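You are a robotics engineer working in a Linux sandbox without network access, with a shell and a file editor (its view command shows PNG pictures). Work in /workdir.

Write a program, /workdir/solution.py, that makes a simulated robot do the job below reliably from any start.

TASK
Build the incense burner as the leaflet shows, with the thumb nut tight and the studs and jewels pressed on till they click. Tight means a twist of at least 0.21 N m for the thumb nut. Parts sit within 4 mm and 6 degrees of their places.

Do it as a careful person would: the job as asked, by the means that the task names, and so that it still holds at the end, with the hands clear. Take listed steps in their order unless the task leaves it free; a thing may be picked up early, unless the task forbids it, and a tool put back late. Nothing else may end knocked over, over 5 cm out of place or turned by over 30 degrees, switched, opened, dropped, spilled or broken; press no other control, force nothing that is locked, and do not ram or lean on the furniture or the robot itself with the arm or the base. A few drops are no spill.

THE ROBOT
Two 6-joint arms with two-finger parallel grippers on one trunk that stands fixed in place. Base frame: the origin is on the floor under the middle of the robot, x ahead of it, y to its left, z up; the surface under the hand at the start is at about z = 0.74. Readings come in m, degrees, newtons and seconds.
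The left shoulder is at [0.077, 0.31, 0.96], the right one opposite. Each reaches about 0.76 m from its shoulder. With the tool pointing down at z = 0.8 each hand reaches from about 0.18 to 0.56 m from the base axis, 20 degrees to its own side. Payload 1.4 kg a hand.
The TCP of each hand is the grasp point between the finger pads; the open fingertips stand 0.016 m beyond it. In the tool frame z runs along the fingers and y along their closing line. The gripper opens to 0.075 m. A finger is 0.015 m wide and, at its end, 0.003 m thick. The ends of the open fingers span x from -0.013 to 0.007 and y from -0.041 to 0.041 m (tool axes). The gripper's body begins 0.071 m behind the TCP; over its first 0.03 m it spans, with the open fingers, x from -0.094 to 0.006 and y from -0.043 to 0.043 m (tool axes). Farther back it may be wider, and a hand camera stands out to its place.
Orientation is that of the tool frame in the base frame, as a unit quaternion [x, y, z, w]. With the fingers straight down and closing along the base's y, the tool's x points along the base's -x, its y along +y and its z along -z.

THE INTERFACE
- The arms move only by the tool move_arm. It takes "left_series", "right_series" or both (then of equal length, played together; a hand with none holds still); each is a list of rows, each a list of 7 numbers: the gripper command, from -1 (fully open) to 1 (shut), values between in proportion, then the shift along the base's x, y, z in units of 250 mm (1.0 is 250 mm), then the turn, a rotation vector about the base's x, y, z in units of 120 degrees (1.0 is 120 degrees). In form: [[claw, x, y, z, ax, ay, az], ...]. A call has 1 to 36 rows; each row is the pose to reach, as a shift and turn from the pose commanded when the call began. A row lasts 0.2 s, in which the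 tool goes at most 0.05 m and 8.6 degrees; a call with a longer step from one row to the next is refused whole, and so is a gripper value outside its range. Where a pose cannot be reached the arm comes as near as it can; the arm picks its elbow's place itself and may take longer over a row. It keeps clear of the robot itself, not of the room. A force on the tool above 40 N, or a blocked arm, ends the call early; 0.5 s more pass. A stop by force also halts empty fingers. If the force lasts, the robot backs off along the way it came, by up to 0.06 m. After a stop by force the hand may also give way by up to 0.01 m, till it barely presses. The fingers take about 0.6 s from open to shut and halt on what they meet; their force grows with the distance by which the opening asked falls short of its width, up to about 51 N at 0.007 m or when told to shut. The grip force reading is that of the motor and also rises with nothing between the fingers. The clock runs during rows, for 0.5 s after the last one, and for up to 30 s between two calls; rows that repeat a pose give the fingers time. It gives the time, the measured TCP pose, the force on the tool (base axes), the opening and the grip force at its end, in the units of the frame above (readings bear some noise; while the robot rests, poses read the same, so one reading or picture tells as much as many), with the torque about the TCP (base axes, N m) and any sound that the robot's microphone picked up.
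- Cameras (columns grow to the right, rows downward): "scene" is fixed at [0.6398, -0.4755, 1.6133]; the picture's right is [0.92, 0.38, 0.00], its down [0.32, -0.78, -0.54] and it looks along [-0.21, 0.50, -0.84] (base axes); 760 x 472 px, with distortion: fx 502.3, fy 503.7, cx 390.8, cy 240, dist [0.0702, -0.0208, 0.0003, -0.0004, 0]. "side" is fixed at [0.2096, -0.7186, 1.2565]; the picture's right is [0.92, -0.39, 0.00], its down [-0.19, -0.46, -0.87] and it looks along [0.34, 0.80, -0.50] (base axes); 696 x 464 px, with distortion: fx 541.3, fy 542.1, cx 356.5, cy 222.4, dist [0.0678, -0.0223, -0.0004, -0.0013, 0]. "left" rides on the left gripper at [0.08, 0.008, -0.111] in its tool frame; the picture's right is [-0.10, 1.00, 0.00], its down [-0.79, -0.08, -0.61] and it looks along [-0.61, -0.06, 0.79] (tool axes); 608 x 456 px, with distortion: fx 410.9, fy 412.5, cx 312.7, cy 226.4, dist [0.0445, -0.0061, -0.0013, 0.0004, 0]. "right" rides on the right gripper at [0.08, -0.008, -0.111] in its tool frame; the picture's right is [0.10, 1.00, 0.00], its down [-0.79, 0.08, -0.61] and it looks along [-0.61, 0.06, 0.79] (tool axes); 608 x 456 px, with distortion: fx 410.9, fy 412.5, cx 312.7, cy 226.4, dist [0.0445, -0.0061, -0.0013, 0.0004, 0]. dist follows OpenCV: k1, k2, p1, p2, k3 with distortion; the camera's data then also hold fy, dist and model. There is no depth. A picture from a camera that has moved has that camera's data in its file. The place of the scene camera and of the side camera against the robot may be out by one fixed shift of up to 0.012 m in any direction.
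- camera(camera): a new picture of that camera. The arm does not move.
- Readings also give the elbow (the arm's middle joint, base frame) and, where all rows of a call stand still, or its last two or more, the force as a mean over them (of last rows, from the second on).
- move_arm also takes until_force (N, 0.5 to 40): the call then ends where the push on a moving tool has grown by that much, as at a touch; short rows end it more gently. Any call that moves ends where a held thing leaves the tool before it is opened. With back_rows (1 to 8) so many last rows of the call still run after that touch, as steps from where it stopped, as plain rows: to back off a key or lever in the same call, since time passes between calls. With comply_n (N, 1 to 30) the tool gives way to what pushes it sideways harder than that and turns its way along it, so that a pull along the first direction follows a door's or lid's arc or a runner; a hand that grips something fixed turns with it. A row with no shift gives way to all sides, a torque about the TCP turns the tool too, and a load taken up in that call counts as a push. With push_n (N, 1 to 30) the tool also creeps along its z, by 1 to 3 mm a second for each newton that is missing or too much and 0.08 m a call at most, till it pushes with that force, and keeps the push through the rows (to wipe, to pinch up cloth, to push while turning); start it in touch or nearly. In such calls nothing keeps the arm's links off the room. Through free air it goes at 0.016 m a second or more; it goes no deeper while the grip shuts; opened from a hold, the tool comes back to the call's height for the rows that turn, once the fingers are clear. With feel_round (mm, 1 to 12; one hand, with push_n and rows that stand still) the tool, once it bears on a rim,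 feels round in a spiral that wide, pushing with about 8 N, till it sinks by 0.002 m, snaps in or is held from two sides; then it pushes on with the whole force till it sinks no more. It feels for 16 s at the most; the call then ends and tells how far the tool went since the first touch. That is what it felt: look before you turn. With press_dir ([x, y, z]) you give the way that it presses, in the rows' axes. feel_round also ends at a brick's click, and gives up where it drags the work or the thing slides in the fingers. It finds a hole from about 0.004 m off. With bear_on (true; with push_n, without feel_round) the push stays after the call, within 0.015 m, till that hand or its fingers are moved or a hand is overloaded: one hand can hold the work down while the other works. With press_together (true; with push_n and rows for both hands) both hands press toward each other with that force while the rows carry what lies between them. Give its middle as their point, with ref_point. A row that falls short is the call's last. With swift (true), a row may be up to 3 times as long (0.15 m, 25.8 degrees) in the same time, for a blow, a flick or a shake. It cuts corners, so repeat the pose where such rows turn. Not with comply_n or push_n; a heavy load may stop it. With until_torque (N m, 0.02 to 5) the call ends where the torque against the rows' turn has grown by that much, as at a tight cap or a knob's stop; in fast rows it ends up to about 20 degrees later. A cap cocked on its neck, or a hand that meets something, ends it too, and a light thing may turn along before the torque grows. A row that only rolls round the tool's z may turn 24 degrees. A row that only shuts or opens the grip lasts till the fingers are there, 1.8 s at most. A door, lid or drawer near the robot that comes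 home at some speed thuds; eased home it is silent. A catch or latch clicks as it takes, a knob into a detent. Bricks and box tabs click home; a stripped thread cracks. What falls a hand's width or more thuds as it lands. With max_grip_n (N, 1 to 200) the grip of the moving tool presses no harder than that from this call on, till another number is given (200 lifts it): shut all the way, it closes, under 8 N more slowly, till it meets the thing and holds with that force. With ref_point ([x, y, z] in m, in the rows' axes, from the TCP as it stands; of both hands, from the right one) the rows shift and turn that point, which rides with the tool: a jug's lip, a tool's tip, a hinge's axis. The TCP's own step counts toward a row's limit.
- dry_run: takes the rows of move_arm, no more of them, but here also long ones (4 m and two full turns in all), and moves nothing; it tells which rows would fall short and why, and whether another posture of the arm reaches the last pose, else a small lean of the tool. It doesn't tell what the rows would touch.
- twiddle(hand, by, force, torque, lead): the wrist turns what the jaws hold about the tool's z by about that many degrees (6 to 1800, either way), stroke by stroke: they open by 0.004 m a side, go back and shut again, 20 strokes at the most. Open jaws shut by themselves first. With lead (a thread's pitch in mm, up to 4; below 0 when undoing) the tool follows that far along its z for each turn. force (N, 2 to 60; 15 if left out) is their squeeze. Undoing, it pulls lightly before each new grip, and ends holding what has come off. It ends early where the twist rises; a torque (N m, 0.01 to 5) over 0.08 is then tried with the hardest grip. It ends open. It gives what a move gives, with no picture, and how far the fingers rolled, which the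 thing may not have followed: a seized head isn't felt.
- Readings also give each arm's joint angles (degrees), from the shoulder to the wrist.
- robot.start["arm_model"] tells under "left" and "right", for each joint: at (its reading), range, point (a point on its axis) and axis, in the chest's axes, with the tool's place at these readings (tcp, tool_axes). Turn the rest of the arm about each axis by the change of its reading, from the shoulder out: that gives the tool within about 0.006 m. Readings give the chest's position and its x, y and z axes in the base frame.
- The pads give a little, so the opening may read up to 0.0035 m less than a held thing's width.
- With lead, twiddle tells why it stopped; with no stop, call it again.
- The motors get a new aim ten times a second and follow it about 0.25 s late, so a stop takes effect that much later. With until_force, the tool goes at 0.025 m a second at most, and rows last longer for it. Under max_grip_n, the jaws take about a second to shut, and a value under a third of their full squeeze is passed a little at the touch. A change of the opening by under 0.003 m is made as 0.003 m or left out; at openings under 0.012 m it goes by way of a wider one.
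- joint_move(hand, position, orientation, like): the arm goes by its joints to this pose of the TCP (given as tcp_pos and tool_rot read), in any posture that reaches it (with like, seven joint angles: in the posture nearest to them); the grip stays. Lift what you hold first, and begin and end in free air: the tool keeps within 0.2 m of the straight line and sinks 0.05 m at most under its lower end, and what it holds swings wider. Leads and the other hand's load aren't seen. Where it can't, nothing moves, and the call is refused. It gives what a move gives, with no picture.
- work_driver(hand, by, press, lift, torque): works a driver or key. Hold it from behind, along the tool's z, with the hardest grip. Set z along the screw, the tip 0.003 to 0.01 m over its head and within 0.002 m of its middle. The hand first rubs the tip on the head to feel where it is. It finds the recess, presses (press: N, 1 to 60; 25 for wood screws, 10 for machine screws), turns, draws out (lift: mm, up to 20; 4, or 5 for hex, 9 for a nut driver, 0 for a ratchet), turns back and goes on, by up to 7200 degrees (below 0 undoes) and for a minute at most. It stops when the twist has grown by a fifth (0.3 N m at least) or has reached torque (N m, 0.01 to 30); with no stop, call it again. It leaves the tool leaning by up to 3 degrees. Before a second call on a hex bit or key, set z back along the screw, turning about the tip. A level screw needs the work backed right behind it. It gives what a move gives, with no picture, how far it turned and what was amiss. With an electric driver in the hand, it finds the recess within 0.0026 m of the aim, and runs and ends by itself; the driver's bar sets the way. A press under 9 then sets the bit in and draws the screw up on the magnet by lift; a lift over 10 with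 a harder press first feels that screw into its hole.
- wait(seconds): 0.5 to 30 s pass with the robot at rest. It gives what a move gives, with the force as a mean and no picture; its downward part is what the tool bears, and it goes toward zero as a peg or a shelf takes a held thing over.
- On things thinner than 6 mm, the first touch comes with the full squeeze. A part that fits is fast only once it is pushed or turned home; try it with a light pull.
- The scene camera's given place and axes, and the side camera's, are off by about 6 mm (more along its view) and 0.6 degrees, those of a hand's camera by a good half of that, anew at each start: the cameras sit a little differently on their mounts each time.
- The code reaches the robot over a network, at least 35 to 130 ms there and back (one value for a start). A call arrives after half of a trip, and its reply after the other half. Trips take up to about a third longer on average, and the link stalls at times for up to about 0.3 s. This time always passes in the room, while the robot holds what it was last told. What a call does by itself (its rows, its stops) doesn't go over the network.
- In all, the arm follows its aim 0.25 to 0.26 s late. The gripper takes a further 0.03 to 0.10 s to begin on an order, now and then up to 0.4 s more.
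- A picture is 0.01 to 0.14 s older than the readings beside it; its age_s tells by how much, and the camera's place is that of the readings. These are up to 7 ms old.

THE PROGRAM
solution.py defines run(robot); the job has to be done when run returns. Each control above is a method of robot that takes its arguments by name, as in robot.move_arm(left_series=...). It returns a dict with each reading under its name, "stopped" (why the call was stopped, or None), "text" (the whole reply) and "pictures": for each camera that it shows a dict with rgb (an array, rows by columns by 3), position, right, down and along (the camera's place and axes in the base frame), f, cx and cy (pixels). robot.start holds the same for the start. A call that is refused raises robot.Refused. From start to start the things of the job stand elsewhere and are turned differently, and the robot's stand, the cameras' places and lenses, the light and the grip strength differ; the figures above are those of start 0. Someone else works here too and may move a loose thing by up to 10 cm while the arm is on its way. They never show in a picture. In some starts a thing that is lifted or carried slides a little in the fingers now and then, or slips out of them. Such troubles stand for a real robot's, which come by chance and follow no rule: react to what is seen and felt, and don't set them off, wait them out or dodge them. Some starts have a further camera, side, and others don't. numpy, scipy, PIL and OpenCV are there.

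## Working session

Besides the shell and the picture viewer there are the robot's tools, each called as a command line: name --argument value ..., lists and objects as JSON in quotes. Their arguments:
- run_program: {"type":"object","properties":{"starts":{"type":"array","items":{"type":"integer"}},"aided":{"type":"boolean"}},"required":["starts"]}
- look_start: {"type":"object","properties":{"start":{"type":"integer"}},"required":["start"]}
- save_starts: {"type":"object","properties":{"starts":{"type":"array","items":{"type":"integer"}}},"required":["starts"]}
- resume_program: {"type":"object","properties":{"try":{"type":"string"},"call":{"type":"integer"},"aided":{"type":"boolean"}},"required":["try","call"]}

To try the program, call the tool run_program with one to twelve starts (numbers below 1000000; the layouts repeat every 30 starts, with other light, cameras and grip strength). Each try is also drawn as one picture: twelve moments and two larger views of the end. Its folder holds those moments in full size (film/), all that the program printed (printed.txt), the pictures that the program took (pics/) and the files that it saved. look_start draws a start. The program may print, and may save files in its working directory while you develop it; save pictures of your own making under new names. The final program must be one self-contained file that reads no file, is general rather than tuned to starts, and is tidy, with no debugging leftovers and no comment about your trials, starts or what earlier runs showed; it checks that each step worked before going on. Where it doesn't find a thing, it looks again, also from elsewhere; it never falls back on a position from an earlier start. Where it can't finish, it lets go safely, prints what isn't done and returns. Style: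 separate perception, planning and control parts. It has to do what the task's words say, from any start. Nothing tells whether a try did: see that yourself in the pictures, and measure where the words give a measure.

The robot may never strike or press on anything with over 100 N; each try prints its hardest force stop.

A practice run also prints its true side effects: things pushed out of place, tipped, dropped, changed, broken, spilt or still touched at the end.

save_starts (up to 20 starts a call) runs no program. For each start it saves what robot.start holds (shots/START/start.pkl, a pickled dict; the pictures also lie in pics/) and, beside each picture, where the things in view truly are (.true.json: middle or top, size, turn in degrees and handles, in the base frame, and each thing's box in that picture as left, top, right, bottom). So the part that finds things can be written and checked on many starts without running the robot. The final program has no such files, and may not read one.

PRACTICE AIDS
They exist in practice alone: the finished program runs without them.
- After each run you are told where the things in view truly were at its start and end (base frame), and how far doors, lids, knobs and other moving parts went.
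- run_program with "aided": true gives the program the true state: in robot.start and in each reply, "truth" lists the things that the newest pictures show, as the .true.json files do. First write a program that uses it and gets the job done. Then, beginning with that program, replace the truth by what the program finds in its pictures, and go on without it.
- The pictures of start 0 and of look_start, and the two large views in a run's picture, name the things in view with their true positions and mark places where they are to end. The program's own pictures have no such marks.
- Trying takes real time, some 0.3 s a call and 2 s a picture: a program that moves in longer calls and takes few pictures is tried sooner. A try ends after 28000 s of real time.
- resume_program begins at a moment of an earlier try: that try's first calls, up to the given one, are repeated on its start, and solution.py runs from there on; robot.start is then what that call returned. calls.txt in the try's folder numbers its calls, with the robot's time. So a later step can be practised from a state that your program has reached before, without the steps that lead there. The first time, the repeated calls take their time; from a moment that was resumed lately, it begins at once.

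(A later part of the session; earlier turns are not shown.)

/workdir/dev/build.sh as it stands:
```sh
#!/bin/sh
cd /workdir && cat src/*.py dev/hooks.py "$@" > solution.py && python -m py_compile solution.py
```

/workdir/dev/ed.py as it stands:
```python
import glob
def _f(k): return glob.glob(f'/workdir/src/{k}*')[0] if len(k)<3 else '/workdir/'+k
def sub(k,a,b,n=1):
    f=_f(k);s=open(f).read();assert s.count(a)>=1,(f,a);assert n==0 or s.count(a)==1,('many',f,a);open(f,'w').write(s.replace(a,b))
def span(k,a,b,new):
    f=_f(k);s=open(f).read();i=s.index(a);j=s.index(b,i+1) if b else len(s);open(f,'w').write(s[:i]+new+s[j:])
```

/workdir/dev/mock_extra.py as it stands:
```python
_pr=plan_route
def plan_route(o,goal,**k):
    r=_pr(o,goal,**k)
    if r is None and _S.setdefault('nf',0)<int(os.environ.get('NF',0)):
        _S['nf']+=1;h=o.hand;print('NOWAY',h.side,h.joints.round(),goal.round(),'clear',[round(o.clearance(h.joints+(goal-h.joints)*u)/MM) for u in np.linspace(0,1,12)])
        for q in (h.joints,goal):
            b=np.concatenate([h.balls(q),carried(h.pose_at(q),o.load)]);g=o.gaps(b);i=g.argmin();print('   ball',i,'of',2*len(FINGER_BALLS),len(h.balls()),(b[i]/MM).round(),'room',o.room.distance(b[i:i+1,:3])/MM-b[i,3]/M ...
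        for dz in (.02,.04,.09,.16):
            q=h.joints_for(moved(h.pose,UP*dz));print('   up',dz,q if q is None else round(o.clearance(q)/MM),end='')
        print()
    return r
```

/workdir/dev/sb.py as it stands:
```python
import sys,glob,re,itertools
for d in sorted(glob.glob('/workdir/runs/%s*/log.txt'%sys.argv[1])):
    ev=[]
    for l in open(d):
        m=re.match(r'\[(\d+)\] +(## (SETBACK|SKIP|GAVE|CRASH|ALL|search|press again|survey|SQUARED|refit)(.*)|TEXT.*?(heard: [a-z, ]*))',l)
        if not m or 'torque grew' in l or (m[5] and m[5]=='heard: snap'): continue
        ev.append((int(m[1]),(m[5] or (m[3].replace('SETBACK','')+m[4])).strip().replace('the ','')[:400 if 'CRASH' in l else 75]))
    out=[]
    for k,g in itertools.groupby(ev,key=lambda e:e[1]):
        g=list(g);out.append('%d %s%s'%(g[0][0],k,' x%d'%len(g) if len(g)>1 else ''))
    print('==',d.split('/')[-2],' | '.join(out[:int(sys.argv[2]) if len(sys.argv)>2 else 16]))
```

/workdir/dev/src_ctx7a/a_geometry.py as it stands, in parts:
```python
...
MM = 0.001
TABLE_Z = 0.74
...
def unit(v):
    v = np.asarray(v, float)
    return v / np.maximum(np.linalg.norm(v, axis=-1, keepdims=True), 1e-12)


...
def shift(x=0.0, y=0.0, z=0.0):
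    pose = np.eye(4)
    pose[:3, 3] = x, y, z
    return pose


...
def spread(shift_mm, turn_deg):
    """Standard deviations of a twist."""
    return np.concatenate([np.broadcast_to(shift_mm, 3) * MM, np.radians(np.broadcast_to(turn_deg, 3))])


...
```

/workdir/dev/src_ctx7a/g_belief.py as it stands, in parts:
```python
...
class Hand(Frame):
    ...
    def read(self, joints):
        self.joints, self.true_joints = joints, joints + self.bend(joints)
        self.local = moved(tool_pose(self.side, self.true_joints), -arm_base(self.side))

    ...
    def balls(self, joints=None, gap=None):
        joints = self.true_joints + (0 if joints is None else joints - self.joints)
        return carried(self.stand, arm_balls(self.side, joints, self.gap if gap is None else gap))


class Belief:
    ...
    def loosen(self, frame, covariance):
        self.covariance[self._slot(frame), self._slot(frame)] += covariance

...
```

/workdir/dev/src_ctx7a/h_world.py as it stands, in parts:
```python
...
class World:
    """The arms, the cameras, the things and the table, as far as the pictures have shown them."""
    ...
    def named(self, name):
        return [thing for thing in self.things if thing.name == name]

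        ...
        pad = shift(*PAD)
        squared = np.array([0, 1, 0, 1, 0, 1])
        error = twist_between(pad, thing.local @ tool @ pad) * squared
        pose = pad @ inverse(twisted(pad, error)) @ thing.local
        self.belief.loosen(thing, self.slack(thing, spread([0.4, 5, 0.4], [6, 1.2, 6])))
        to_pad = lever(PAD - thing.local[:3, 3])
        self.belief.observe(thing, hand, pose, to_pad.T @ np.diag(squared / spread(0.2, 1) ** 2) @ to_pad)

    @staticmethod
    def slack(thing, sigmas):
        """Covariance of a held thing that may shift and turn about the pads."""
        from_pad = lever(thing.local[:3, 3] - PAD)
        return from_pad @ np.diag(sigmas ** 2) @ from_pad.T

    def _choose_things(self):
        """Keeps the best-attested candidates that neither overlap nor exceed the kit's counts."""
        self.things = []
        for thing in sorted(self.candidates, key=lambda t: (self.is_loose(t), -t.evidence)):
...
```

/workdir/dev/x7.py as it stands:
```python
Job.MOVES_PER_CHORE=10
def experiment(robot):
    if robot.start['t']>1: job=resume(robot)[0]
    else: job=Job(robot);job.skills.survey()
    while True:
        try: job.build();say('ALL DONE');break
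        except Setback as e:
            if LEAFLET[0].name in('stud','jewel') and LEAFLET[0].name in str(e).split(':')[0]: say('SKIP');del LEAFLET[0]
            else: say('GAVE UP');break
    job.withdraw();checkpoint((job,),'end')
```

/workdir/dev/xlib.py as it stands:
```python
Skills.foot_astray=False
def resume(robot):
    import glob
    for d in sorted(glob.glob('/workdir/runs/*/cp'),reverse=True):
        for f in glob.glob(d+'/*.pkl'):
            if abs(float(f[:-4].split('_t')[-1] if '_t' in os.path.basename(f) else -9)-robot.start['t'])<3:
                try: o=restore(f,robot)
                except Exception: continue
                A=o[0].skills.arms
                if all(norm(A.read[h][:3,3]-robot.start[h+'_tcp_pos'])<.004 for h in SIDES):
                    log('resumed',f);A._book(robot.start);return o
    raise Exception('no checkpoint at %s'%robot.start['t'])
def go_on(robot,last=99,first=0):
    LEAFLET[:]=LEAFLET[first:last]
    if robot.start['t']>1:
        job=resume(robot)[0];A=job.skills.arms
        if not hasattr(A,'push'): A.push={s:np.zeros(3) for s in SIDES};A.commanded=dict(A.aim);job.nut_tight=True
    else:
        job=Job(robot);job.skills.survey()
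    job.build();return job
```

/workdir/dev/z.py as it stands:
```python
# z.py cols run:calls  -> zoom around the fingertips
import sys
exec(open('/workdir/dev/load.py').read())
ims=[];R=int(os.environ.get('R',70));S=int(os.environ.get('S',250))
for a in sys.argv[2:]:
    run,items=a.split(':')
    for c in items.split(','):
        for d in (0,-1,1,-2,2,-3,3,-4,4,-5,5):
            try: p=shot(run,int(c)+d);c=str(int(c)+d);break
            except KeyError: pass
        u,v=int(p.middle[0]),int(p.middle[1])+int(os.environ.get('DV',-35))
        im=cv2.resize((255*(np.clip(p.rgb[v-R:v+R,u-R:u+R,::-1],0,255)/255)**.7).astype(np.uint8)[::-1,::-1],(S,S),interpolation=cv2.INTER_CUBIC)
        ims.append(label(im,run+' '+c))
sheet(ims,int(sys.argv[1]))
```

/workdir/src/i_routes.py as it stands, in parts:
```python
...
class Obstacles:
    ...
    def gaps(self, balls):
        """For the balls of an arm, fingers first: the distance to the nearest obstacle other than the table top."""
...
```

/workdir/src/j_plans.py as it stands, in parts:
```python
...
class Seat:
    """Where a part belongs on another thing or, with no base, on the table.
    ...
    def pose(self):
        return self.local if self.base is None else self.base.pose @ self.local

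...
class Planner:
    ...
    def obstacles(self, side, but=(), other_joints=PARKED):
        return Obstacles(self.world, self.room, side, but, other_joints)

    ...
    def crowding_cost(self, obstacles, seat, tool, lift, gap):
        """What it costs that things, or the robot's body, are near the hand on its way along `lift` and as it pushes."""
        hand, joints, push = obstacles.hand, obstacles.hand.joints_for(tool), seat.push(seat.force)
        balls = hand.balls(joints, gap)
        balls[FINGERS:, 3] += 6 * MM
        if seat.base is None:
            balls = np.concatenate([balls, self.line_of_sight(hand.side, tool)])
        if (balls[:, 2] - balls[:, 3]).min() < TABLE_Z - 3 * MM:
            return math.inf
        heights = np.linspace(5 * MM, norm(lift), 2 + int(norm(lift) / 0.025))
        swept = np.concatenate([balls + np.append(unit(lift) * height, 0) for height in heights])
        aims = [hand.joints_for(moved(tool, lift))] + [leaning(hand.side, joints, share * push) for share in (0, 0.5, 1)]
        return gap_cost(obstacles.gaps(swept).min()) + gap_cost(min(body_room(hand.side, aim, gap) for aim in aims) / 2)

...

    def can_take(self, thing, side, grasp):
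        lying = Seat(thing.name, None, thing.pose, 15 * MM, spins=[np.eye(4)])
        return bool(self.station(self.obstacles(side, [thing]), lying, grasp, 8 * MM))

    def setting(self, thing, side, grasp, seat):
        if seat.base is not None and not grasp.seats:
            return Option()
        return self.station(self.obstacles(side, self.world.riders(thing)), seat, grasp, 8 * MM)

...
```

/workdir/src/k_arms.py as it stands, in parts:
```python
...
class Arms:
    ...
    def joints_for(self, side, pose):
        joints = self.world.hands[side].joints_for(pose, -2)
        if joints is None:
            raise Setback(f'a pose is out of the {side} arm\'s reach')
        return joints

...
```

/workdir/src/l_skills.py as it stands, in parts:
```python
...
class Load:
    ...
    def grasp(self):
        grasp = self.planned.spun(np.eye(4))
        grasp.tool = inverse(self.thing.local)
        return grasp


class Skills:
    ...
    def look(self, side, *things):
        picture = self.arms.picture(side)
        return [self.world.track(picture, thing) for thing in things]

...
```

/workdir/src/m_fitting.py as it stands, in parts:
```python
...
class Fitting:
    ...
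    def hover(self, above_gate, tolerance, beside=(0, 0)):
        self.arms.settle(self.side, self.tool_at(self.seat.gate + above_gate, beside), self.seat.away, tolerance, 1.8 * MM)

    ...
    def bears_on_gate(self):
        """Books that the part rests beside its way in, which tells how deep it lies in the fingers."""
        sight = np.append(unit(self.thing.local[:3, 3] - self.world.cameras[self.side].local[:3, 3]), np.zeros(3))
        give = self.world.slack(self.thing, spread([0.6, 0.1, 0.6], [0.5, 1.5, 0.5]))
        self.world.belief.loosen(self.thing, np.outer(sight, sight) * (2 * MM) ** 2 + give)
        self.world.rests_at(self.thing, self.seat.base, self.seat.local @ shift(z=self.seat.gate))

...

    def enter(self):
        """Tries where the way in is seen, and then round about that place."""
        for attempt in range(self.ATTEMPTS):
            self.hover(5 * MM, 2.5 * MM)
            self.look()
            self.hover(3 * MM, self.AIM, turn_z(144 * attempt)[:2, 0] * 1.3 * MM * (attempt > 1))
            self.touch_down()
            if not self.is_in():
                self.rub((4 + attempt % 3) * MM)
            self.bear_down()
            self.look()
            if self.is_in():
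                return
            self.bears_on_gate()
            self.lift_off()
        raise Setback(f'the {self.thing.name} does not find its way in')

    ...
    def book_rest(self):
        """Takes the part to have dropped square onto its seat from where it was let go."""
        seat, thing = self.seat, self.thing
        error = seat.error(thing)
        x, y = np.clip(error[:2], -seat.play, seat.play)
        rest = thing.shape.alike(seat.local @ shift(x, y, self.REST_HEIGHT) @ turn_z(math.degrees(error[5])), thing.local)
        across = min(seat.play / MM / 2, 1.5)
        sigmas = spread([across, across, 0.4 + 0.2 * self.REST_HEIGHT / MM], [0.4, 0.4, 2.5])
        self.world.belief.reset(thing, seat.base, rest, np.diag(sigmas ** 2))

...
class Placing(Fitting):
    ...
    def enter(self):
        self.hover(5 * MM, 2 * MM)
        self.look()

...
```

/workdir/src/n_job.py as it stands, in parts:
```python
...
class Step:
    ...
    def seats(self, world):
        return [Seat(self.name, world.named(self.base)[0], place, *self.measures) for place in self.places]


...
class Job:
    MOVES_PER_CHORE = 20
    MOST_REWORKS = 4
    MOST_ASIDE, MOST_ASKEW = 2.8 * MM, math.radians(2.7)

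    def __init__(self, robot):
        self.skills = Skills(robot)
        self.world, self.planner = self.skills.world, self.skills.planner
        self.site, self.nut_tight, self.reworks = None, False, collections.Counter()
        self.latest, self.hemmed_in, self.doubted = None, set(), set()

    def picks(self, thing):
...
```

```bash
cd /workdir && PYTHONPATH=dev python - <<'E'
from ed import *
sub('j',"(balls[:, 2] - balls[:, 3]).min() < TABLE_Z - 3 * MM:","(balls[:, 2] - balls[:, 3]).min() < TABLE_Z - 0.8 * MM:")
E
ls runs/029_start156 runs/029_start156/film; for s in 150 151 152 153 154 155 157; do grep "look grate\|DONE grate\|DONE liner\|DONE lid" runs/029_start$s/log.txt | tr -s ' ' | sed 's/F .*//;s/cpu.*//;s/look grate AT//;s/## DONE//' | awk '{printf "%s ", $0}' | sed 's/\[ /[/g' | cut -c1-330; echo; done; R=130 DV=-15 S=300 python dev/z.py 4 029s156:971,974,977,983,986,989 029s150:1075 029s151:1039
```

```text
runs/029_start156:
calls.txt
cp
film
film.png
fits.pkl
log.txt
moves.pkl
ov
pics
printed.txt
shots.pkl
solution.py

runs/029_start156/film:
00_0s.png
01_50s.png
02_101s.png
03_166s.png
04_269s.png
05_420s.png
06_581s.png
07_756s.png
08_934s.png
09_1101s.png
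10_1360s.png
11_1639s.png
[998]  liner [0.6 -0. -0.4 -0.1 -0. 0.5]  [1023]  [0.6 -2.6 29.1 -0. 0.3 -0. ]  [1026]  [-2.4 -0. 7. -1.9 2.3 -0. ]  [1028]  [-0.2 1.7 -23.8 0.5 -1.1 0. ]  [1030]  [0.5 -0.3 -22.2 0.4 -0.9 -0. ]  [1033]  grate [-0.7 -0.6 -0.1 0.5 -0.8 -0. ]  [1053]  lid [1.7 2. 0.4 0.2 -0.2 -1.2]  

[1014]  liner [0.3 -0.5 -0.2 -0.3 -0.1 0.6]  [1031]  [-1.9 -2.6 30.7 -0.1 -1.4 0. ]  [1033]  [1.1 0.6 4.6 -0.1 -0.2 -0. ]  [1038]  [0.7 0. -24. 0.2 -0.2 -0. ]  [1041]  grate [0.7 0.3 -0.1 -1.3 0.1 -0. ]  [1067]  lid [-1.7 -1.8 1.3 -0.1 0.2 -0. ]  

[1445]  liner [0.1 0.1 -0.2 -0.1 0.3 -0. ]  [1458]  [0.8 -2.6 31. 0.3 0.2 0. ]  [1461]  [2.2 -1.3 3.7 0.5 -0.3 0. ]  [1467]  [-0.7 0.7 -21.8 0.2 0.5 -0. ]  [1470]  grate [-0. 0.7 -0. -0.7 0.5 0. ]  [1490]  lid [-1. -0.4 0.9 -0.3 0.4 -0.1]  

[936]  liner [0.3 0.2 -0.3 0.1 -0.2 0.8]  [949]  [-1.4 -0.3 28.6 -0.3 -0.4 0. ]  [953]  [0.4 -0.7 5.9 0. -0.1 0. ]  [959]  [-0.2 -0.7 -21.9 -0.1 0.1 0. ]  [962]  grate [0.3 -0.5 -0.1 -0.6 0.5 -0. ]  [1001]  lid [-0.8 1.8 0.6 0.4 0.4 0.2]  

[886]  liner [-0.2 1.8 -0.5 0.2 0.2 1.4]  [900]  [-0.2 -0.3 30.5 0.3 -0.3 0. ]  [903]  [-0.3 0.2 3.2 0. 0.3 0. ]  [906]  [0.5 0.1 -23.6 -0.1 0. 0. ]  [909]  grate [-0.3 1.2 0.1 -0.6 -0.6 -0. ]  [933]  lid [2.3 -1.7 1. 0.1 -0.3 -0.2]  [954]  lid [-0.9 -1. 0.5 -0.5 0.5 -0.1]  

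[972]  liner [0.3 0.4 0. 0.1 -0.1 -0.1]  [984]  [0.4 -1.6 31.1 -0.2 -0. -0. ]  [988]  [0.7 -0.7 4.2 0. -0.1 0. ]  [990]  [0.1 -0.2 -22.4 0.2 -0.3 0. ]  [993]  grate [0.3 0.8 -0. -0.8 0.6 -0. ]  [1014]  lid [0.1 1.1 0.6 0.5 0.4 -0.3]  

[1010]  liner [-0.1 -0.8 -0. -0. -0.3 -0.1]  [1026]  [-4.3 -1.3 28.4 -0. 0. -0. ]  [1028]  [-1.6 0.2 5.5 -0.1 -0.3 -0. ]  [1032]  [1.5 0.3 -23.9 0.2 -0.2 -0. ]  [1038]  [-0. 0.6 -23.3 0.2 0.2 -0. ]  [1041]  grate [-0.2 1.1 -0.2 -0.8 -0.9 0. ]  [1068]  lid [1. 0.6 0.8 0.4 -0.3 -0.4]  
```

View /workdir/dev/v.png

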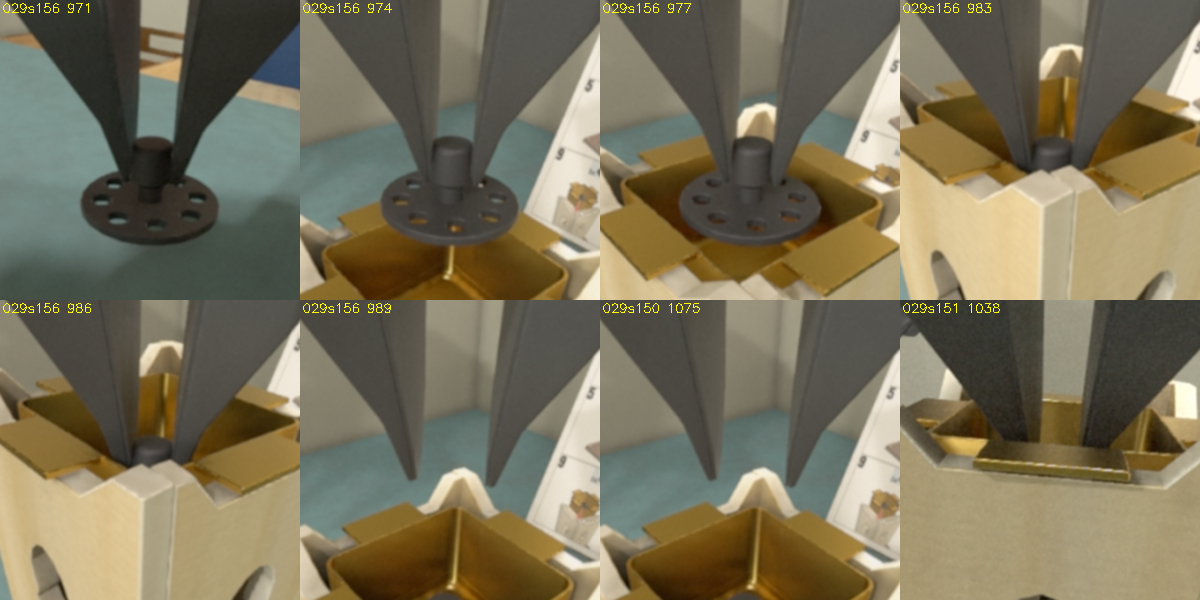

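```bash
cd /workdir && PYTHONPATH=dev python - <<'E'
from ed import *
sub('m','''        sight = np.append(unit(self.thing.local[:3, 3] - self.world.cameras[self.side].local[:3, 3]), np.zeros(3))
        give = self.world.slack(self.thing, spread([0.6, 0.1, 0.6], [0.5, 1.5, 0.5]))
        self.world.belief.loosen(self.thing, np.outer(sight, sight) * (2 * MM) ** 2 + give)
''','''        self.world.doubt_hold(self.thing)
''')
sub('h','''    @staticmethod
    def slack(''','''    def doubt_hold(self, thing):
        """Allows for a held thing lying nearer to its hand's camera, or farther from it, than was thought."""
        sight = np.append(unit((thing.local - self.cameras[thing.parent.side].local)[:3, 3]), np.zeros(3))
        give = self.slack(thing, spread([0.6, 0.1, 0.6], [0.5, 1.5, 0.5]))
        self.belief.loosen(thing, np.outer(sight, sight) * (2 * MM) ** 2 + give)

    @staticmethod
    def slack(''')
sub('m','''    def enter(self):
        self.hover(5 * MM, 2 * MM)
        self.look()
''','''    def enter(self):
        self.hover(5 * MM, 2 * MM)
        self.world.doubt_hold(self.thing)
        self.look()
''')
sub('m','across = min(seat.play / MM / 2, 1.5)','across = min(0.7 * seat.play / MM, 2.2)')
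sub('n','''        return [Seat(self.name, world.named(self.base)[0], place, *self.measures) for place in self.places]
''','''        """A part that lies loose on another is aimed halfway between that one's axis and the foot's."""
        base = world.named(self.base)[0]
        to_axis = (world.foot.pose - base.pose)[:2, 3] @ base.pose[:2, :2] * (self.fitting is Placing)
        return [Seat(self.name, base, shift(*to_axis / 2) @ place, *self.measures) for place in self.places]
''')
sub('n','MOST_ASIDE, MOST_ASKEW = 2.8 * MM','MOST_ASIDE, MOST_ASKEW = 2.5 * MM')
E
dev/build.sh dev/xlib.py dev/x7.py && timeout 500 python dev/mock.py 'runs/029_start155/cp/0037*' 2>&1 | grep "##\|Error\|Trace\|line" | cut -c1-120 | grep -v "DONE\|pass cost" | head -50
```

```text
(no output)
```

```bash
cd /workdir && timeout 500 python dev/mock.py 'runs/029_start155/cp/0037*' 2>&1 | tail -40 | cut -c1-600
```

```text
029_start155 FAIL could not fit 1 more stud: no further stud is to be seen calls 1005 cpu 49 moves 6 {' no further stud is to be seen': 20, ' could not fit 1 more stud: no further stud is to ': 1}
```

```bash
cd /workdir && cat dev/mock.py | cut -c1-220
```

```text
# offline smoke test of planner + job logic: mock.py CHECKPOINT_GLOB [first]   (perfect motion, no perception)
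import glob,sys,os
paths=sorted(glob.glob(os.path.abspath(sys.argv[1])))
os.makedirs('/tmp/mock/%d'%os.getpid(),exist_ok=True);os.chdir('/tmp/mock/%d'%os.getpid())
for f in sorted(glob.glob('/workdir/src/*.py'))+['/workdir/dev/hooks.py']: exec(compile(open(f).read(),f,'exec'))
checkpoint=lambda *a:None
class Mock:
    class Refused(Exception): pass
    def __init__(s): s.start={};s.stop={};s.twist=0
    def move_arm(s,**k):
        A=s.job.skills.arms;w=A.world;r=dict(stopped=None,text='',t=0)
        for side in SIDES:
            pose,gap=A.read[side],w.hands[side].gap
            if side+'_series' in k:
                rows=np.array(k[side+'_series']);d=np.diff(np.r_[np.zeros((1,6)),rows[:,1:]],axis=0)
                if np.linalg.norm(d[:,:3],axis=1).max()>.2 or np.linalg.norm(d[:,3:],axis=1).max()>8.9/120*1.25: raise s.Refused('step')
                for row in rows:
                    p=twisted(A.commanded[side],row[1:]*spread(250,120))
                    if solve_joints(side,p,-3) is None: r['text']='out of reach row 1: short by 0.01 m'
                    else: pose=p
                gap=(1-rows[-1,0])/2*FULL_GAP
                if abs(rows[-1,0])==1 and side in s.stop: gap=s.stop[side]
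                if 13<norm(A.push[side])<15 and len(rows)==7: r['text']+='\nheard: snap'
                if 'until_torque' in k: r['stopped']='torque'
            q=cv2.Rodrigues(pose[:3,:3])[0][:,0];a=norm(q)
            r.update({side+'_tcp_pos':pose[:3,3],side+'_tool_rot':np.r_[q/a*math.sin(a/2),math.cos(a/2)],side+'_finger_gap':gap,side+'_force':[0,0,0],side+'_grasp_force':0,side+'_wrist_torque':[0,0,.5]})
        return r
@_wrap(Arms,'_stages')
def _(old,s,side,aims,pushes): return [(c,a,pushes[-1]) for c,a,_ in old(s,side,aims,[0*p for p in pushes])]
Arms.picture=lambda s,*a:None
ScrewFitting.LEAST_DEPTH=.002
World.track=lambda s,*a,**k:True
World.lies_otherwise=World.detect=World.map_table=World.rests_at=Fitting.bears_on_gate=lambda *a:None
@_wrap(Skills,'close_on')
def _(old,s,side,thing,grasp,*a): s.arms.robot._r.stop[side]=grasp.width;old(s,side,thing,grasp,*a)
@_wrap(Tightening,'grip')
def _(old,s): s.arms.robot._r.stop[s.side]=s.grasp.width;old(s)
if os.path.exists('/workdir/dev/mock_extra.py'): exec(open('/workdir/dev/mock_extra.py').read())
for path in paths:
    name=path.split('/')[-3];_LOG=open('/tmp/mock/%s.txt'%name,'w',buffering=1);t0=time.process_time()
    m=Mock();job=m.job=restore(path,_Robot(m))[0];A=job.skills.arms
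    A.free_lead={s:np.zeros(6) for s in SIDES};A.push={s:np.zeros(3) for s in SIDES};A.aim=dict(A.read);A.commanded=dict(A.aim)
    job.__dict__.setdefault('reworks',collections.Counter());job.__dict__.setdefault('hemmed_in',set());job.__dict__.setdefault('doubted',set());job.__dict__.setdefault('latest',None);job.world.__dict__.setdefault('click
    if 'prepare' in globals(): prepare(job)
    try: job.build();res='ok'
    except Setback as e: res='FAIL %s'%e
    except Exception: res=traceback.format_exc()[-600:]
    L=open('/tmp/mock/%s.txt'%name).read().split('\n')
    print(name,res,'calls',_S['call'],'cpu %.0f'%(time.process_time()-t0),'moves',sum('## move' in l for l in L),dict(collections.Counter(l.split('SETBACK')[1][:50] for l in L if 'SETBACK' in l and 'torque' not in l)),fl
```

```bash
cd /workdir && python - <<'E'
s=open('dev/mock.py').read()
s=s.replace("World.lies_otherwise=","Skills.lose=Skills.search=World.lies_otherwise=")
open('dev/mock.py','w').write(s)
E
ls dev/mock_extra.py 2>/dev/null; (timeout 560 python dev/mock.py 'runs/029_start15[0-3]/cp/0037*' 2>&1 | tail | cut -c1-500) & timeout 560 python dev/mock.py 'runs/029_start15[4-7]/cp/0037*' 2>&1 | tail | cut -c1-500; wait; grep "## move\|SETB" /tmp/mock/029_start155.txt | cut -c1-110 | head -16
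```

```text
dev/mock_extra.py
029_start150 ok calls 498 cpu 26 moves 23 {}
029_start151 ok calls 532 cpu 33 moves 26 {}
029_start152 ok calls 523 cpu 27 moves 25 {}
029_start153 ok calls 503 cpu 28 moves 24 {}
029_start154 ok calls 535 cpu 35 moves 28 {' the stud cannot be taken': 1, ' the stud cannot be taken as planned': 2}
029_start155 ok calls 523 cpu 31 moves 26 {' the band cannot be taken as planned': 1}
029_start156 ok calls 538 cpu 31 moves 26 {' the stud cannot be taken as planned': 1}
029_start157 ok calls 512 cpu 28 moves 23 {}
[37] ## move stud right cost 0.1 tilt 5 [357. 111. 749.] to [ 419. -360.  750.]
[48] ## move nut left cost 0.0 tilt 5 [358. 178. 747.] to [360. 220. 740.]
[60] ## move foot left cost 0.2 tilt 15 [499. 116. 822.] to [380.  80. 740.]
[71] ## move stud right cost 4.4 tilt 5 [ 420. -360.  749.] to [438. 138. 760.]
[109] ## move stud right cost 6.1 tilt 10 [447. 236. 749.] to [438.  22. 760.]
[146] ## move stud left cost 7.3 tilt 25 [621. 148. 749.] to [438.  22. 760.]
[184] ## move body right cost 0.2 tilt 20 [531. -66. 789.] to [ 440. -340.  740.]
[195] ## move stud right cost 5.7 tilt 0 [626. -76. 749.] to [322.  22. 760.]
[233] ## move jewel left cost 0.5 tilt 20 [342. 382. 746.] to [380.  47. 771.]
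[254] ## move jewel left cost 0.6 tilt 10 [480. 289. 746.] to [380. 113. 771.]
[274] ## move jewel left cost 0.7 tilt 25 [482. 375. 746.] to [413.  80. 771.]
[293] ## move foot left cost 0.4 tilt 10 [380.  80. 822.] to [380.  80. 740.]
[304] ## move jewel left cost 2.5 tilt 30 [ 310. -206.  746.] to [380. 113. 771.]
[325] ## move band right cost 5.1 tilt 50 [613.  73. 745.] to [380.  80. 784.]
[328] ## SETBACK the band cannot be taken as planned
[328] ## move band left cost 6.1 tilt 45 [613.  73. 745.] to [380.  80. 784.]
```

```bash
cd /workdir && cat dev/mock_extra.py | cut -c1-200; PYTHONPATH=dev python - <<'E'
from ed import *
span('j','    def can_take(','    def setting(','''    def can_take(self, thing, side, grasp):
        hand = self.world.hands[side]
        joints = hand.joints_for(thing.pose @ grasp.tool, -2)
        return joints is not None and self.obstacles(side, [thing]).gaps(hand.balls(joints)).min() > -2 * MM

''')
E
dev/build.sh dev/xlib.py dev/x7.py; timeout 560 python dev/mock.py 'runs/029_start15[4-6]/cp/0037*' 2>&1 | tail | cut -c1-500
```

```text
_pr=plan_route
def plan_route(o,goal,**k):
    r=_pr(o,goal,**k)
    if r is None and _S.setdefault('nf',0)<int(os.environ.get('NF',0)):
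        _S['nf']+=1;h=o.hand;print('NOWAY',h.side,h.joints.round(),goal.round(),'clear',[round(o.clearance(h.joints+(goal-h.joints)*u)/MM) for u in np.linspace(0,1,12)])
        for q in (h.joints,goal):
            b=np.concatenate([h.balls(q),carried(h.pose_at(q),o.load)]);g=o.gaps(b);i=g.argmin();print('   ball',i,'of',2*len(FINGER_BALLS),len(h.balls()),(b[i]/MM).round(),'room',o.room.distance(b[i:
        for dz in (.02,.04,.09,.16):
            q=h.joints_for(moved(h.pose,UP*dz));print('   up',dz,q if q is None else round(o.clearance(q)/MM),end='')
        print()
    return r
029_start154 ok calls 529 cpu 29 moves 26 {' the stud cannot be taken': 1}
029_start155 ok calls 507 cpu 27 moves 24 {}
029_start156 ok calls 531 cpu 24 moves 25 {}
```

run_program --starts '[158,159,168,169,170,171,172,173]'

```text
start 158: the program ran to its end; ended at 3165 s after 1738 calls; force stops 1, the hardest at 40 N; side effects: none; picture: runs/030_start158/film.png
truly, at the start (base frame, m): burner foot middle [0.481, 0.083, 0.822], turned -5.0 degrees; brass band middle [0.348, 0.294, 0.745], turned 11.0 degrees; turned bead middle [0.219, 0.284, 0.756], turned -17.0 degrees; brass band middle [0.432, 0.377, 0.745], turned 82.0 degrees; flared neck middle [0.608, 0.402, 0.752], turned -74.0 degrees; square capital middle [0.449, 0.244, 0.753], turned -67.0 degrees; thick washer middle [0.352, 0.192, 0.743], turned -64.0 degrees; burner body middle [0.421, -0.163, 0.79], turned 2.0 degrees; brass liner middle [0.6, -0.293, 0.758], turned -112.0 degrees; iron grate middle [0.229, -0.252, 0.75], turned 27.0 degrees; pierced lid middle [0.436, -0.272, 0.766], turned -50.0 degrees; thumb nut middle [0.607, 0.32, 0.747], turned -87.0 degrees; brass corner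 stud middle [0.213, 0.023, 0.749], turned 106.0 degrees; red jewel middle [0.223, 0.398, 0.746], turned 16.0 degrees; brass corner stud middle [0.352, -0.163, 0.747], turned -19.0 degrees; red jewel middle [0.256, 0.08, 0.746], turned -177.0 degrees
truly, at the end (base frame, m): burner foot middle [0.368, 0.095, 0.822], turned 180.0 degrees; brass band middle [0.368, 0.096, 0.789], turned -124.0 degrees; turned bead middle [0.368, 0.095, 0.81], turned 163.0 degrees; brass band middle [0.368, 0.095, 0.831], turned 51.0 degrees; flared neck middle [0.369, 0.094, 0.847], turned -120.0 degrees; square capital middle [0.368, 0.095, 0.872], turned -91.0 degrees; thick washer middle [0.368, 0.095, 0.888], turned -91.0 degrees; burner body middle [0.473, -0.092, 0.778], turned 79.0 degrees; brass liner middle [0.6, -0.293, 0.758], turned -112.0 degrees; iron grate middle [0.229, -0.252, 0.75], turned 27.0 degrees; pierced lid middle [0.565, -0.37, 0.766], turned 117.0 degrees; thumb nut middle [0.368, 0.095, 0.899], turned -172.0 degrees; brass corner stud middle [0.213, 0.023, 0.749], turned 106.0 degrees; red jewel middle [0.368, 0.058, 0.776], turned 169.0 degrees; brass corner stud middle [0.462, -0.071, 0.755], turned -106.0 degrees; red jewel middle [0.331, 0.095, 0.776], turned 67.0 degrees

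start 159: the program ran to its end; ended at 2979 s after 1731 calls; force stops 0; side effects: bu body on the floor; picture: runs/030_start159/film.png
truly, at the start (base frame, m): burner foot middle [0.532, 0.075, 0.822], turned 72.0 degrees; brass band middle [0.328, 0.464, 0.745], turned -146.0 degrees; turned bead middle [0.425, 0.387, 0.756], turned -173.0 degrees; brass band middle [0.584, 0.482, 0.745], turned 14.0 degrees; flared neck middle [0.656, 0.347, 0.752], turned 65.0 degrees; square capital middle [0.582, 0.231, 0.753], turned -105.0 degrees; thick washer middle [0.439, 0.231, 0.743], turned 123.0 degrees; burner body middle [0.643, -0.101, 0.79], turned -105.0 degrees; brass liner middle [0.605, -0.319, 0.758], turned -39.0 degrees; iron grate middle [0.479, -0.246, 0.75], turned 95.0 degrees; pierced lid middle [0.487, -0.345, 0.766], turned -153.0 degrees; thumb nut middle [0.524, 0.341, 0.747], turned 148.0 degrees; brass corner stud middle [0.488, -0.039, 0.749], turned 180.0 degrees; red jewel middle [0.429, 0.321, 0.746], turned 170.0 degrees; brass corner stud middle [0.398, 0.066, 0.749], turned -49.0 degrees; red jewel middle [0.295, 0.222, 0.746], turned -143.0 degrees
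truly, at the end (base frame, m): burner foot middle [0.368, 0.06, 0.822], turned 0.0 degrees; brass band middle [0.368, 0.06, 0.789], turned 46.0 degrees; turned bead middle [0.368, 0.06, 0.81], turned 38.0 degrees; brass band middle [0.367, 0.06, 0.831], turned -31.0 degrees; flared neck middle [0.368, 0.059, 0.848], turned 25.0 degrees; square capital middle [0.368, 0.06, 0.872], turned -89.0 degrees; thick washer middle [0.368, 0.06, 0.888], turned 98.0 degrees; burner body middle [0.49, -1.387, 0.038], turned 175.0 degrees; brass liner middle [0.605, -0.319, 0.758], turned -39.0 degrees; iron grate middle [0.479, -0.246, 0.75], turned 95.0 degrees; pierced lid middle [0.487, -0.345, 0.766], turned -153.0 degrees; thumb nut middle [0.368, 0.06, 0.899], turned 88.0 degrees; brass corner stud middle [0.426, 0.118, 0.762], turned 39.0 degrees; red jewel middle [0.33, 0.06, 0.776], turned 27.0 degrees; brass corner stud middle [0.31, 0.002, 0.762], turned -178.0 degrees; red jewel middle [0.368, 0.097, 0.776], turned -100.0 degrees

start 168: the program ran to its end; ended at 1759 s after 1204 calls; force stops 0; side effects: none; picture: runs/030_start168/film.png
truly, at the start (base frame, m): burner foot middle [0.491, 0.079, 0.822], turned -96.0 degrees; brass band middle [0.351, 0.212, 0.745], turned -45.0 degrees; turned bead middle [0.353, -0.008, 0.756], turned -122.0 degrees; brass band middle [0.565, -0.077, 0.745], turned 12.0 degrees; flared neck middle [0.464, 0.289, 0.752], turned 25.0 degrees; square capital middle [0.635, 0.132, 0.753], turned -87.0 degrees; thick washer middle [0.495, 0.191, 0.743], turned -19.0 degrees; burner body middle [0.563, -0.273, 0.79], turned -96.0 degrees; brass liner middle [0.654, -0.415, 0.758], turned -158.0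 degrees; iron grate middle [0.435, -0.071, 0.75], turned -40.0 degrees; pierced lid middle [0.354, -0.123, 0.766], turned 178.0 degrees; thumb nut middle [0.557, 0.221, 0.747], turned 145.0 degrees; brass corner stud middle [0.682, -0.258, 0.749], turned -21.0 degrees; red jewel middle [0.609, 0.228, 0.746], turned 125.0 degrees; brass corner stud middle [0.561, -0.426, 0.749], turned 72.0 degrees; red jewel middle [0.382, -0.297, 0.746], turned -115.0 degrees
truly, at the end (base frame, m): burner foot middle [0.367, 0.064, 0.822], turned 179.0 degrees; brass band middle [0.367, 0.065, 0.789], turned -166.0 degrees; turned bead middle [0.368, 0.065, 0.81], turned 150.0 degrees; brass band middle [0.367, 0.063, 0.831], turned 73.0 degrees; flared neck middle [0.368, 0.064, 0.848], turned -5.0 degrees; square capital middle [0.367, 0.064, 0.872], turned -90.0 degrees; thick washer middle [0.368, 0.064, 0.888], turned -67.0 degrees; burner body middle [0.368, 0.063, 0.919], turned 1.0 degrees; brass liner middle [0.367, 0.063, 0.944], turned -89.0 degrees; iron grate middle [0.367, 0.063, 0.94], turned -8.0 degrees; pierced lid middle [0.366, 0.063, 0.981], turned -179.0 degrees; thumb nut middle [0.367, 0.064, 0.899], turned -152.0 degrees; brass corner stud middle [0.31, 0.123, 0.762], turned 76.0 degrees; red jewel middle [0.367, 0.101, 0.776], turned 170.0 degrees; brass corner stud middle [0.426, 0.121, 0.761], turned -51.0 degrees; red jewel middle [0.367, 0.027, 0.776], turned 169.0 degrees

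start 169: the program ran to its end; ended at 1621 s after 1108 calls; force stops 0; side effects: none; picture: runs/030_start169/film.png
truly, at the start (base frame, m): burner foot middle [0.5, 0.018, 0.822], turned -90.0 degrees; brass band middle [0.617, -0.016, 0.745], turned 31.0 degrees; turned bead middle [0.305, 0.138, 0.756], turned 136.0 degrees; brass band middle [0.436, 0.429, 0.745], turned 40.0 degrees; flared neck middle [0.651, 0.306, 0.752], turned -16.0 degrees; square capital middle [0.615, 0.162, 0.753], turned -38.0 degrees; thick washer middle [0.448, 0.186, 0.743], turned 136.0 degrees; burner body middle [0.617, -0.146, 0.79], turned -98.0 degrees; brass liner middle [0.631, -0.292, 0.758], turned -12.0 degrees; iron grate middle [0.43, -0.311, 0.75], turned -93.0 degrees; pierced lid middle [0.479, -0.22, 0.766], turned 21.0 degrees; thumb nut middle [0.412, 0.28, 0.747], turned -60.0 degrees; brass corner stud middle [0.443, -0.111, 0.749], turned 153.0 degrees; red jewel middle [0.481, 0.238, 0.746], turned -116.0 degrees; brass corner stud middle [0.33, -0.302, 0.749], turned 154.0 degrees; red jewel middle [0.342, 0.224, 0.746], turned -88.0 degrees
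truly, at the end (base frame, m): burner foot middle [0.353, -0.014, 0.822], turned -180.0 degrees; brass band middle [0.353, -0.014, 0.831], turned 45.0 degrees; turned bead middle [0.353, -0.014, 0.81], turned 17.0 degrees; brass band middle [0.354, -0.014, 0.789], turned -80.0 degrees; flared neck middle [0.353, -0.013, 0.848], turned -2.0 degrees; square capital middle [0.353, -0.014, 0.872], turned 0.0 degrees; thick washer middle [0.354, -0.013, 0.888], turned 138.0 degrees; burner body middle [0.353, -0.012, 0.919], turned -90.0 degrees; brass liner middle [0.355, -0.011, 0.944], turned -1.0 degrees; iron grate middle [0.355, -0.012, 0.94], turned -63.0 degrees; pierced lid middle [0.354, -0.013, 0.981], turned 89.0 degrees; thumb nut middle [0.353, -0.014, 0.899], turned -122.0 degrees; brass corner stud middle [0.411, 0.045, 0.761], turned -40.0 degrees; red jewel middle [0.353, 0.024, 0.776], turned -126.0 degrees; brass corner stud middle [0.295, 0.044, 0.761], turned -176.0 degrees; red jewel middle [0.353, -0.051, 0.776], turned -162.0 degrees

start 170: the program ran to its end; ended at 1224 s after 855 calls; force stops 4, the hardest at 42 N; side effects: none; picture: runs/030_start170/film.png
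truly, at the start (base frame, m): burner foot middle [0.5, -0.082, 0.822], turned -90.0 degrees; brass band middle [0.525, -0.2, 0.745], turned -93.0 degrees; turned bead middle [0.388, 0.299, 0.756], turned 147.0 degrees; brass band middle [0.37, -0.053, 0.745], turned -6.0 degrees; flared neck middle [0.333, 0.031, 0.752], turned 30.0 degrees; square capital middle [0.551, 0.11, 0.753], turned 33.0 degrees; thick washer middle [0.321, 0.21, 0.743], turned -105.0 degrees; burner body middle [0.637, -0.268, 0.79], turned -87.0 degrees; brass liner middle [0.699, -0.396, 0.758], turned -152.0 degrees; iron grate middle [0.368, -0.443, 0.75], turned 80.0 degrees; pierced lid middle [0.474, -0.296, 0.766], turned -142.0 degrees; thumb nut middle [0.604, -0.13, 0.747], turned -82.0 degrees; brass corner stud middle [0.33, -0.299, 0.749], turned 125.0 degrees; red jewel middle [0.291, 0.096, 0.746], turned 69.0 degrees; brass corner stud middle [0.305, -0.104, 0.749], turned 112.0 degrees; red jewel middle [0.52, 0.283, 0.746], turned 152.0 degrees
truly, at the end (base frame, m): burner foot middle [0.371, 0.061, 0.822], turned 0.0 degrees; brass band middle [0.37, 0.061, 0.831], turned -79.0 degrees; turned bead middle [0.372, 0.061, 0.81], turned 11.0 degrees; brass band middle [0.371, 0.06, 0.789], turned -157.0 degrees; flared neck middle [0.371, 0.061, 0.848], turned 45.0 degrees; square capital middle [0.371, 0.061, 0.873], turned 90.0 degrees; thick washer middle [0.37, 0.061, 0.889], turned -120.0 degrees; burner body middle [0.64, -0.268, 0.79], turned -87.0 degrees; brass liner middle [0.699, -0.396, 0.758], turned -152.0 degrees; iron grate middle [0.368, -0.443, 0.75], turned 80.0 degrees; pierced lid middle [0.474, -0.296, 0.766], turned -142.0 degrees; thumb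 nut middle [0.52, -0.103, 0.753], turned -9.0 degrees; brass corner stud middle [0.429, 0.002, 0.761], turned 124.0 degrees; red jewel middle [0.371, 0.023, 0.776], turned 172.0 degrees; brass corner stud middle [0.313, 0.119, 0.761], turned -95.0 degrees; red jewel middle [0.333, 0.061, 0.776], turned -147.0 degrees

start 171: the program ran to its end; ended at 1810 s after 1209 calls; force stops 0; side effects: none; picture: runs/030_start171/film.png
truly, at the start (base frame, m): burner foot middle [0.495, -0.08, 0.822], turned 78.0 degrees; brass band middle [0.312, 0.266, 0.745], turned -164.0 degrees; turned bead middle [0.457, 0.364, 0.756], turned -170.0 degrees; brass band middle [0.439, 0.166, 0.745], turned -40.0 degrees; flared neck middle [0.4, 0.25, 0.752], turned 95.0 degrees; square capital middle [0.543, 0.074, 0.753], turned -99.0 degrees; thick washer middle [0.635, 0.259, 0.743], turned 169.0 degrees; burner body middle [0.538, -0.261, 0.79], turned -107.0 degrees; brass liner middle [0.608, -0.422, 0.758], turned -37.0 degrees; iron grate middle [0.48, -0.44, 0.75], turned 66.0 degrees; pierced lid middle [0.303, -0.1, 0.766], turned -151.0 degrees; thumb nut middle [0.492, 0.247, 0.747], turned 172.0 degrees; brass corner stud middle [0.32, 0.04, 0.749], turned 36.0 degrees; red jewel middle [0.335, -0.007, 0.746], turned -84.0 degrees; brass corner stud middle [0.229, -0.11, 0.749], turned -89.0 degrees; red jewel middle [0.187, -0.217, 0.746], turned -83.0 degrees
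truly, at the end (base frame, m): burner foot middle [0.37, 0.042, 0.822], turned -1.0 degrees; brass band middle [0.371, 0.042, 0.789], turned 78.0 degrees; turned bead middle [0.371, 0.042, 0.81], turned 70.0 degrees; brass band middle [0.371, 0.042, 0.831], turned -85.0 degrees; flared neck middle [0.37, 0.041, 0.848], turned 65.0 degrees; square capital middle [0.37, 0.042, 0.872], turned -90.0 degrees; thick washer middle [0.37, 0.042, 0.888], turned 116.0 degrees; burner body middle [0.369, 0.041, 0.92], turned -90.0 degrees; brass liner middle [0.371, 0.041, 0.944], turned 90.0 degrees; iron grate middle [0.371, 0.041, 0.94], turned 127.0 degrees; pierced lid middle [0.37, 0.041, 0.981], turned -90.0 degrees; thumb nut middle [0.37, 0.042, 0.899], turned 93.0 degrees; brass corner stud middle [0.429, 0.099, 0.762], turned 94.0 degrees; red jewel middle [0.333, 0.042, 0.776], turned 168.0 degrees; brass corner stud middle [0.313, 0.101, 0.762], turned -151.0 degrees; red jewel middle [0.371, 0.079, 0.776], turned -46.0 degrees

start 172: the program ran to its end; ended at 1662 s after 1100 calls; force stops 0; side effects: none; picture: runs/030_start172/film.png
truly, at the start (base frame, m): burner foot middle [0.51, -0.048, 0.822], turned 171.0 degrees; brass band middle [0.295, -0.107, 0.745], turned -154.0 degrees; turned bead middle [0.454, 0.24, 0.756], turned -33.0 degrees; brass band middle [0.397, 0.355, 0.745], turned -92.0 degrees; flared neck middle [0.316, 0.042, 0.752], turned 125.0 degrees; square capital middle [0.539, 0.417, 0.753], turned -173.0 degrees; thick washer middle [0.546, 0.288, 0.743], turned -4.0 degrees; burner body middle [0.63, -0.25, 0.79], turned -79.0 degrees; brass liner middle [0.584, -0.446, 0.758], turned -71.0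 degrees; iron grate middle [0.514, -0.284, 0.75], turned -158.0 degrees; pierced lid middle [0.469, -0.188, 0.766], turned 120.0 degrees; thumb nut middle [0.46, 0.085, 0.747], turned 170.0 degrees; brass corner stud middle [0.406, -0.395, 0.749], turned -58.0 degrees; red jewel middle [0.326, 0.107, 0.746], turned -25.0 degrees; brass corner stud middle [0.381, -0.097, 0.749], turned 17.0 degrees; red jewel middle [0.448, -0.273, 0.746], turned 85.0 degrees
truly, at the end (base frame, m): burner foot middle [0.366, 0.021, 0.822], turned 179.0 degrees; brass band middle [0.367, 0.021, 0.789], turned 55.0 degrees; turned bead middle [0.367, 0.021, 0.81], turned -171.0 degrees; brass band middle [0.366, 0.022, 0.831], turned -175.0 degrees; flared neck middle [0.367, 0.02, 0.848], turned 126.0 degrees; square capital middle [0.366, 0.021, 0.872], turned 180.0 degrees; thick washer middle [0.366, 0.021, 0.888], turned -59.0 degrees; burner body middle [0.366, 0.021, 0.919], turned 0.0 degrees; brass liner middle [0.368, 0.021, 0.944], turned 0.0 degrees; iron grate middle [0.368, 0.021, 0.94], turned -113.0 degrees; pierced lid middle [0.367, 0.022, 0.981], turned -180.0 degrees; thumb nut middle [0.366, 0.021, 0.899], turned 156.0 degrees; brass corner stud middle [0.425, 0.078, 0.762], turned 129.0 degrees; red jewel middle [0.329, 0.021, 0.776], turned -144.0 degrees; brass corner stud middle [0.423, -0.038, 0.762], turned 107.0 degrees; red jewel middle [0.404, 0.02, 0.776], turned -8.0 degrees

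start 173: the program ran to its end; ended at 1616 s after 1084 calls; force stops 0; side effects: none; picture: runs/030_start173/film.png
truly, at the start (base frame, m): burner foot middle [0.5, 0.018, 0.822], turned -90.0 degrees; brass band middle [0.472, 0.365, 0.745], turned -179.0 degrees; turned bead middle [0.446, 0.273, 0.756], turned -7.0 degrees; brass band middle [0.344, 0.018, 0.745], turned 132.0 degrees; flared neck middle [0.376, 0.268, 0.752], turned 92.0 degrees; square capital middle [0.545, 0.215, 0.753], turned -174.0 degrees; thick washer middle [0.555, 0.459, 0.743], turned -146.0 degrees; burner body middle [0.63, -0.147, 0.79], turned -85.0 degrees; brass liner middle [0.629, -0.283, 0.758], turned -172.0 degrees; iron grate middle [0.313, -0.166, 0.75], turned 22.0 degrees; pierced lid middle [0.498, -0.105, 0.766], turned 176.0 degrees; thumb nut middle [0.612, 0.366, 0.747], turned 142.0 degrees; brass corner stud middle [0.323, 0.145, 0.749], turned -35.0 degrees; red jewel middle [0.535, 0.304, 0.746], turned 7.0 degrees; brass corner stud middle [0.537, -0.222, 0.749], turned -38.0 degrees; red jewel middle [0.57, 0.136, 0.746], turned 132.0 degrees
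truly, at the end (base frame, m): burner foot middle [0.364, 0.047, 0.822], turned 179.0 degrees; brass band middle [0.364, 0.047, 0.831], turned 61.0 degrees; turned bead middle [0.365, 0.048, 0.81], turned -98.0 degrees; brass band middle [0.365, 0.048, 0.789], turned -80.0 degrees; flared neck middle [0.365, 0.047, 0.847], turned 61.0 degrees; square capital middle [0.364, 0.048, 0.872], turned 179.0 degrees; thick washer middle [0.365, 0.047, 0.888], turned 142.0 degrees; burner body middle [0.365, 0.047, 0.919], turned -90.0 degrees; brass liner middle [0.365, 0.049, 0.944], turned -90.0 degrees; iron grate middle [0.367, 0.049, 0.94], turned 66.0 degrees; pierced lid middle [0.364, 0.048, 0.981], turned 179.0 degrees; thumb nut middle [0.364, 0.047, 0.899], turned 51.0 degrees; brass corner stud middle [0.423, 0.105, 0.761], turned 119.0 degrees; red jewel middle [0.327, 0.048, 0.776], turned -139.0 degrees; brass corner stud middle [0.422, -0.011, 0.761], turned 122.0 degrees; red jewel middle [0.364, 0.01, 0.776], turned 19.0 degrees
```

```bash
cd /workdir; python dev/sb.py 030 | sed 's/survey[^|]*|//;s/refit Squaring capital[^|]*|//' | cut -c1-1150
```

```text
== 030_start158 37  74 foot is not where it was | 223 stud is not where it was | 229 right arm falls short of its aim x9 | 278 could not fit 2 more stud: right arm falls short of its aim | 278 SKIP | 551 heard: thud, thud | 895  916 SQUARED -0.3 | 919 body is not where it was | 919 search body | 1008 no further body is to be seen | 1008 search body | 1097 no further body is to be seen | 1097 search body | 1188 no further body is to be seen
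== 030_start159 37  79 stud is not where it was x4 | 229 heard: thud, thud | 230 heard: thud | 231 stud is not where it was | 283 search stud | 309 stud is not in fingers | 312 stud is not where it was | 888  909 SQUARED 1.1 | 912 body is not where it was | 912 search body | 996 no further body is to be seen | 996 search body | 1087 no further body is to be seen | 1087 search body
== 030_start168 37  213 stud lies another way round | 268 search stud | 275 search room for stud | 799 washer is not where it was | 1025  1046 SQUARED 0.2 | 1161 refit Lifting lid [-2.1 -2.8  0.8 -0.5  0.3  0.1] | 1184 refit Lifting lid [-1.  -3.1  0.7 -0.6  0.2  0.3] | 1203 ALL DONE
== 030_start169 37  214 stud is not where it was | 554 neck is not where it was | 554 search neck | 558 search room for neck | 579 search neck | 581 search room for neck | 598 search neck | 937  959 SQUARED 0.3 | 1073 refit Lifting lid [ 2.2 -0.9  1.   0.1  0.1  0.2] | 1107 ALL DONE
== 030_start170 37  165 stud lies another way round | 276 stud is not where it was | 410 jewel has missed its seat | 457 jewel is not on its seat | 535 search jewel | 642 band is not in fingers | 775 right arm was stopped (stopped in row 6 (right hand): held thing left tool; | 775 search nut | 781 nut lies another way round | 795 nut is not in fingers x3 | 822 right arm was stopped (stopped in row 3 (right hand): force on tool passed  | 832 right arm was stopped (stopped in row 2 (right hand): force on tool passed  x3 | 852 could not fit 1 more nut: right arm was stopped (stopped in row 2 (right ha | 852 GAVE UP
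== 030_start171 37  86 left arm falls short of its aim | 404 refit Pressing jewel [ 0.  -0.4  0.4  0.7 -0.  -0. ] | 609 jewel does not find its way in | 1014  1036 SQUARED 0.1 | 1072 refit Lifting body [ 1.5 -2.5  0.2  0.  -0.4 -1.3] | 1177 refit Lifting lid [-2.3  1.4  0.3  0.   0.1 -0.3] | 1208 ALL DONE
== 030_start172 37  227 stud is not where it was | 375 refit Pressing jewel [ 0.2  0.6  0.5 -1.4  0.   0. ] | 545 left arm falls short of its aim | 555 left arm was stopped (stopped in row 5 (left hand): held thing left tool; c | 619 search band | 924  946 SQUARED 0.4 | 1061 refit Lifting lid [ 3.1 -2.4  1.1 -0.2 -0.4  0.4] | 1099 ALL DONE
== 030_start173 37  59 foot is not where it was | 908  929 SQUARED 0.4 | 1046 refit Lifting lid [ 2.8 -2.9  1.  -0.2 -0.4  0.3] | 1083 ALL DONE
```

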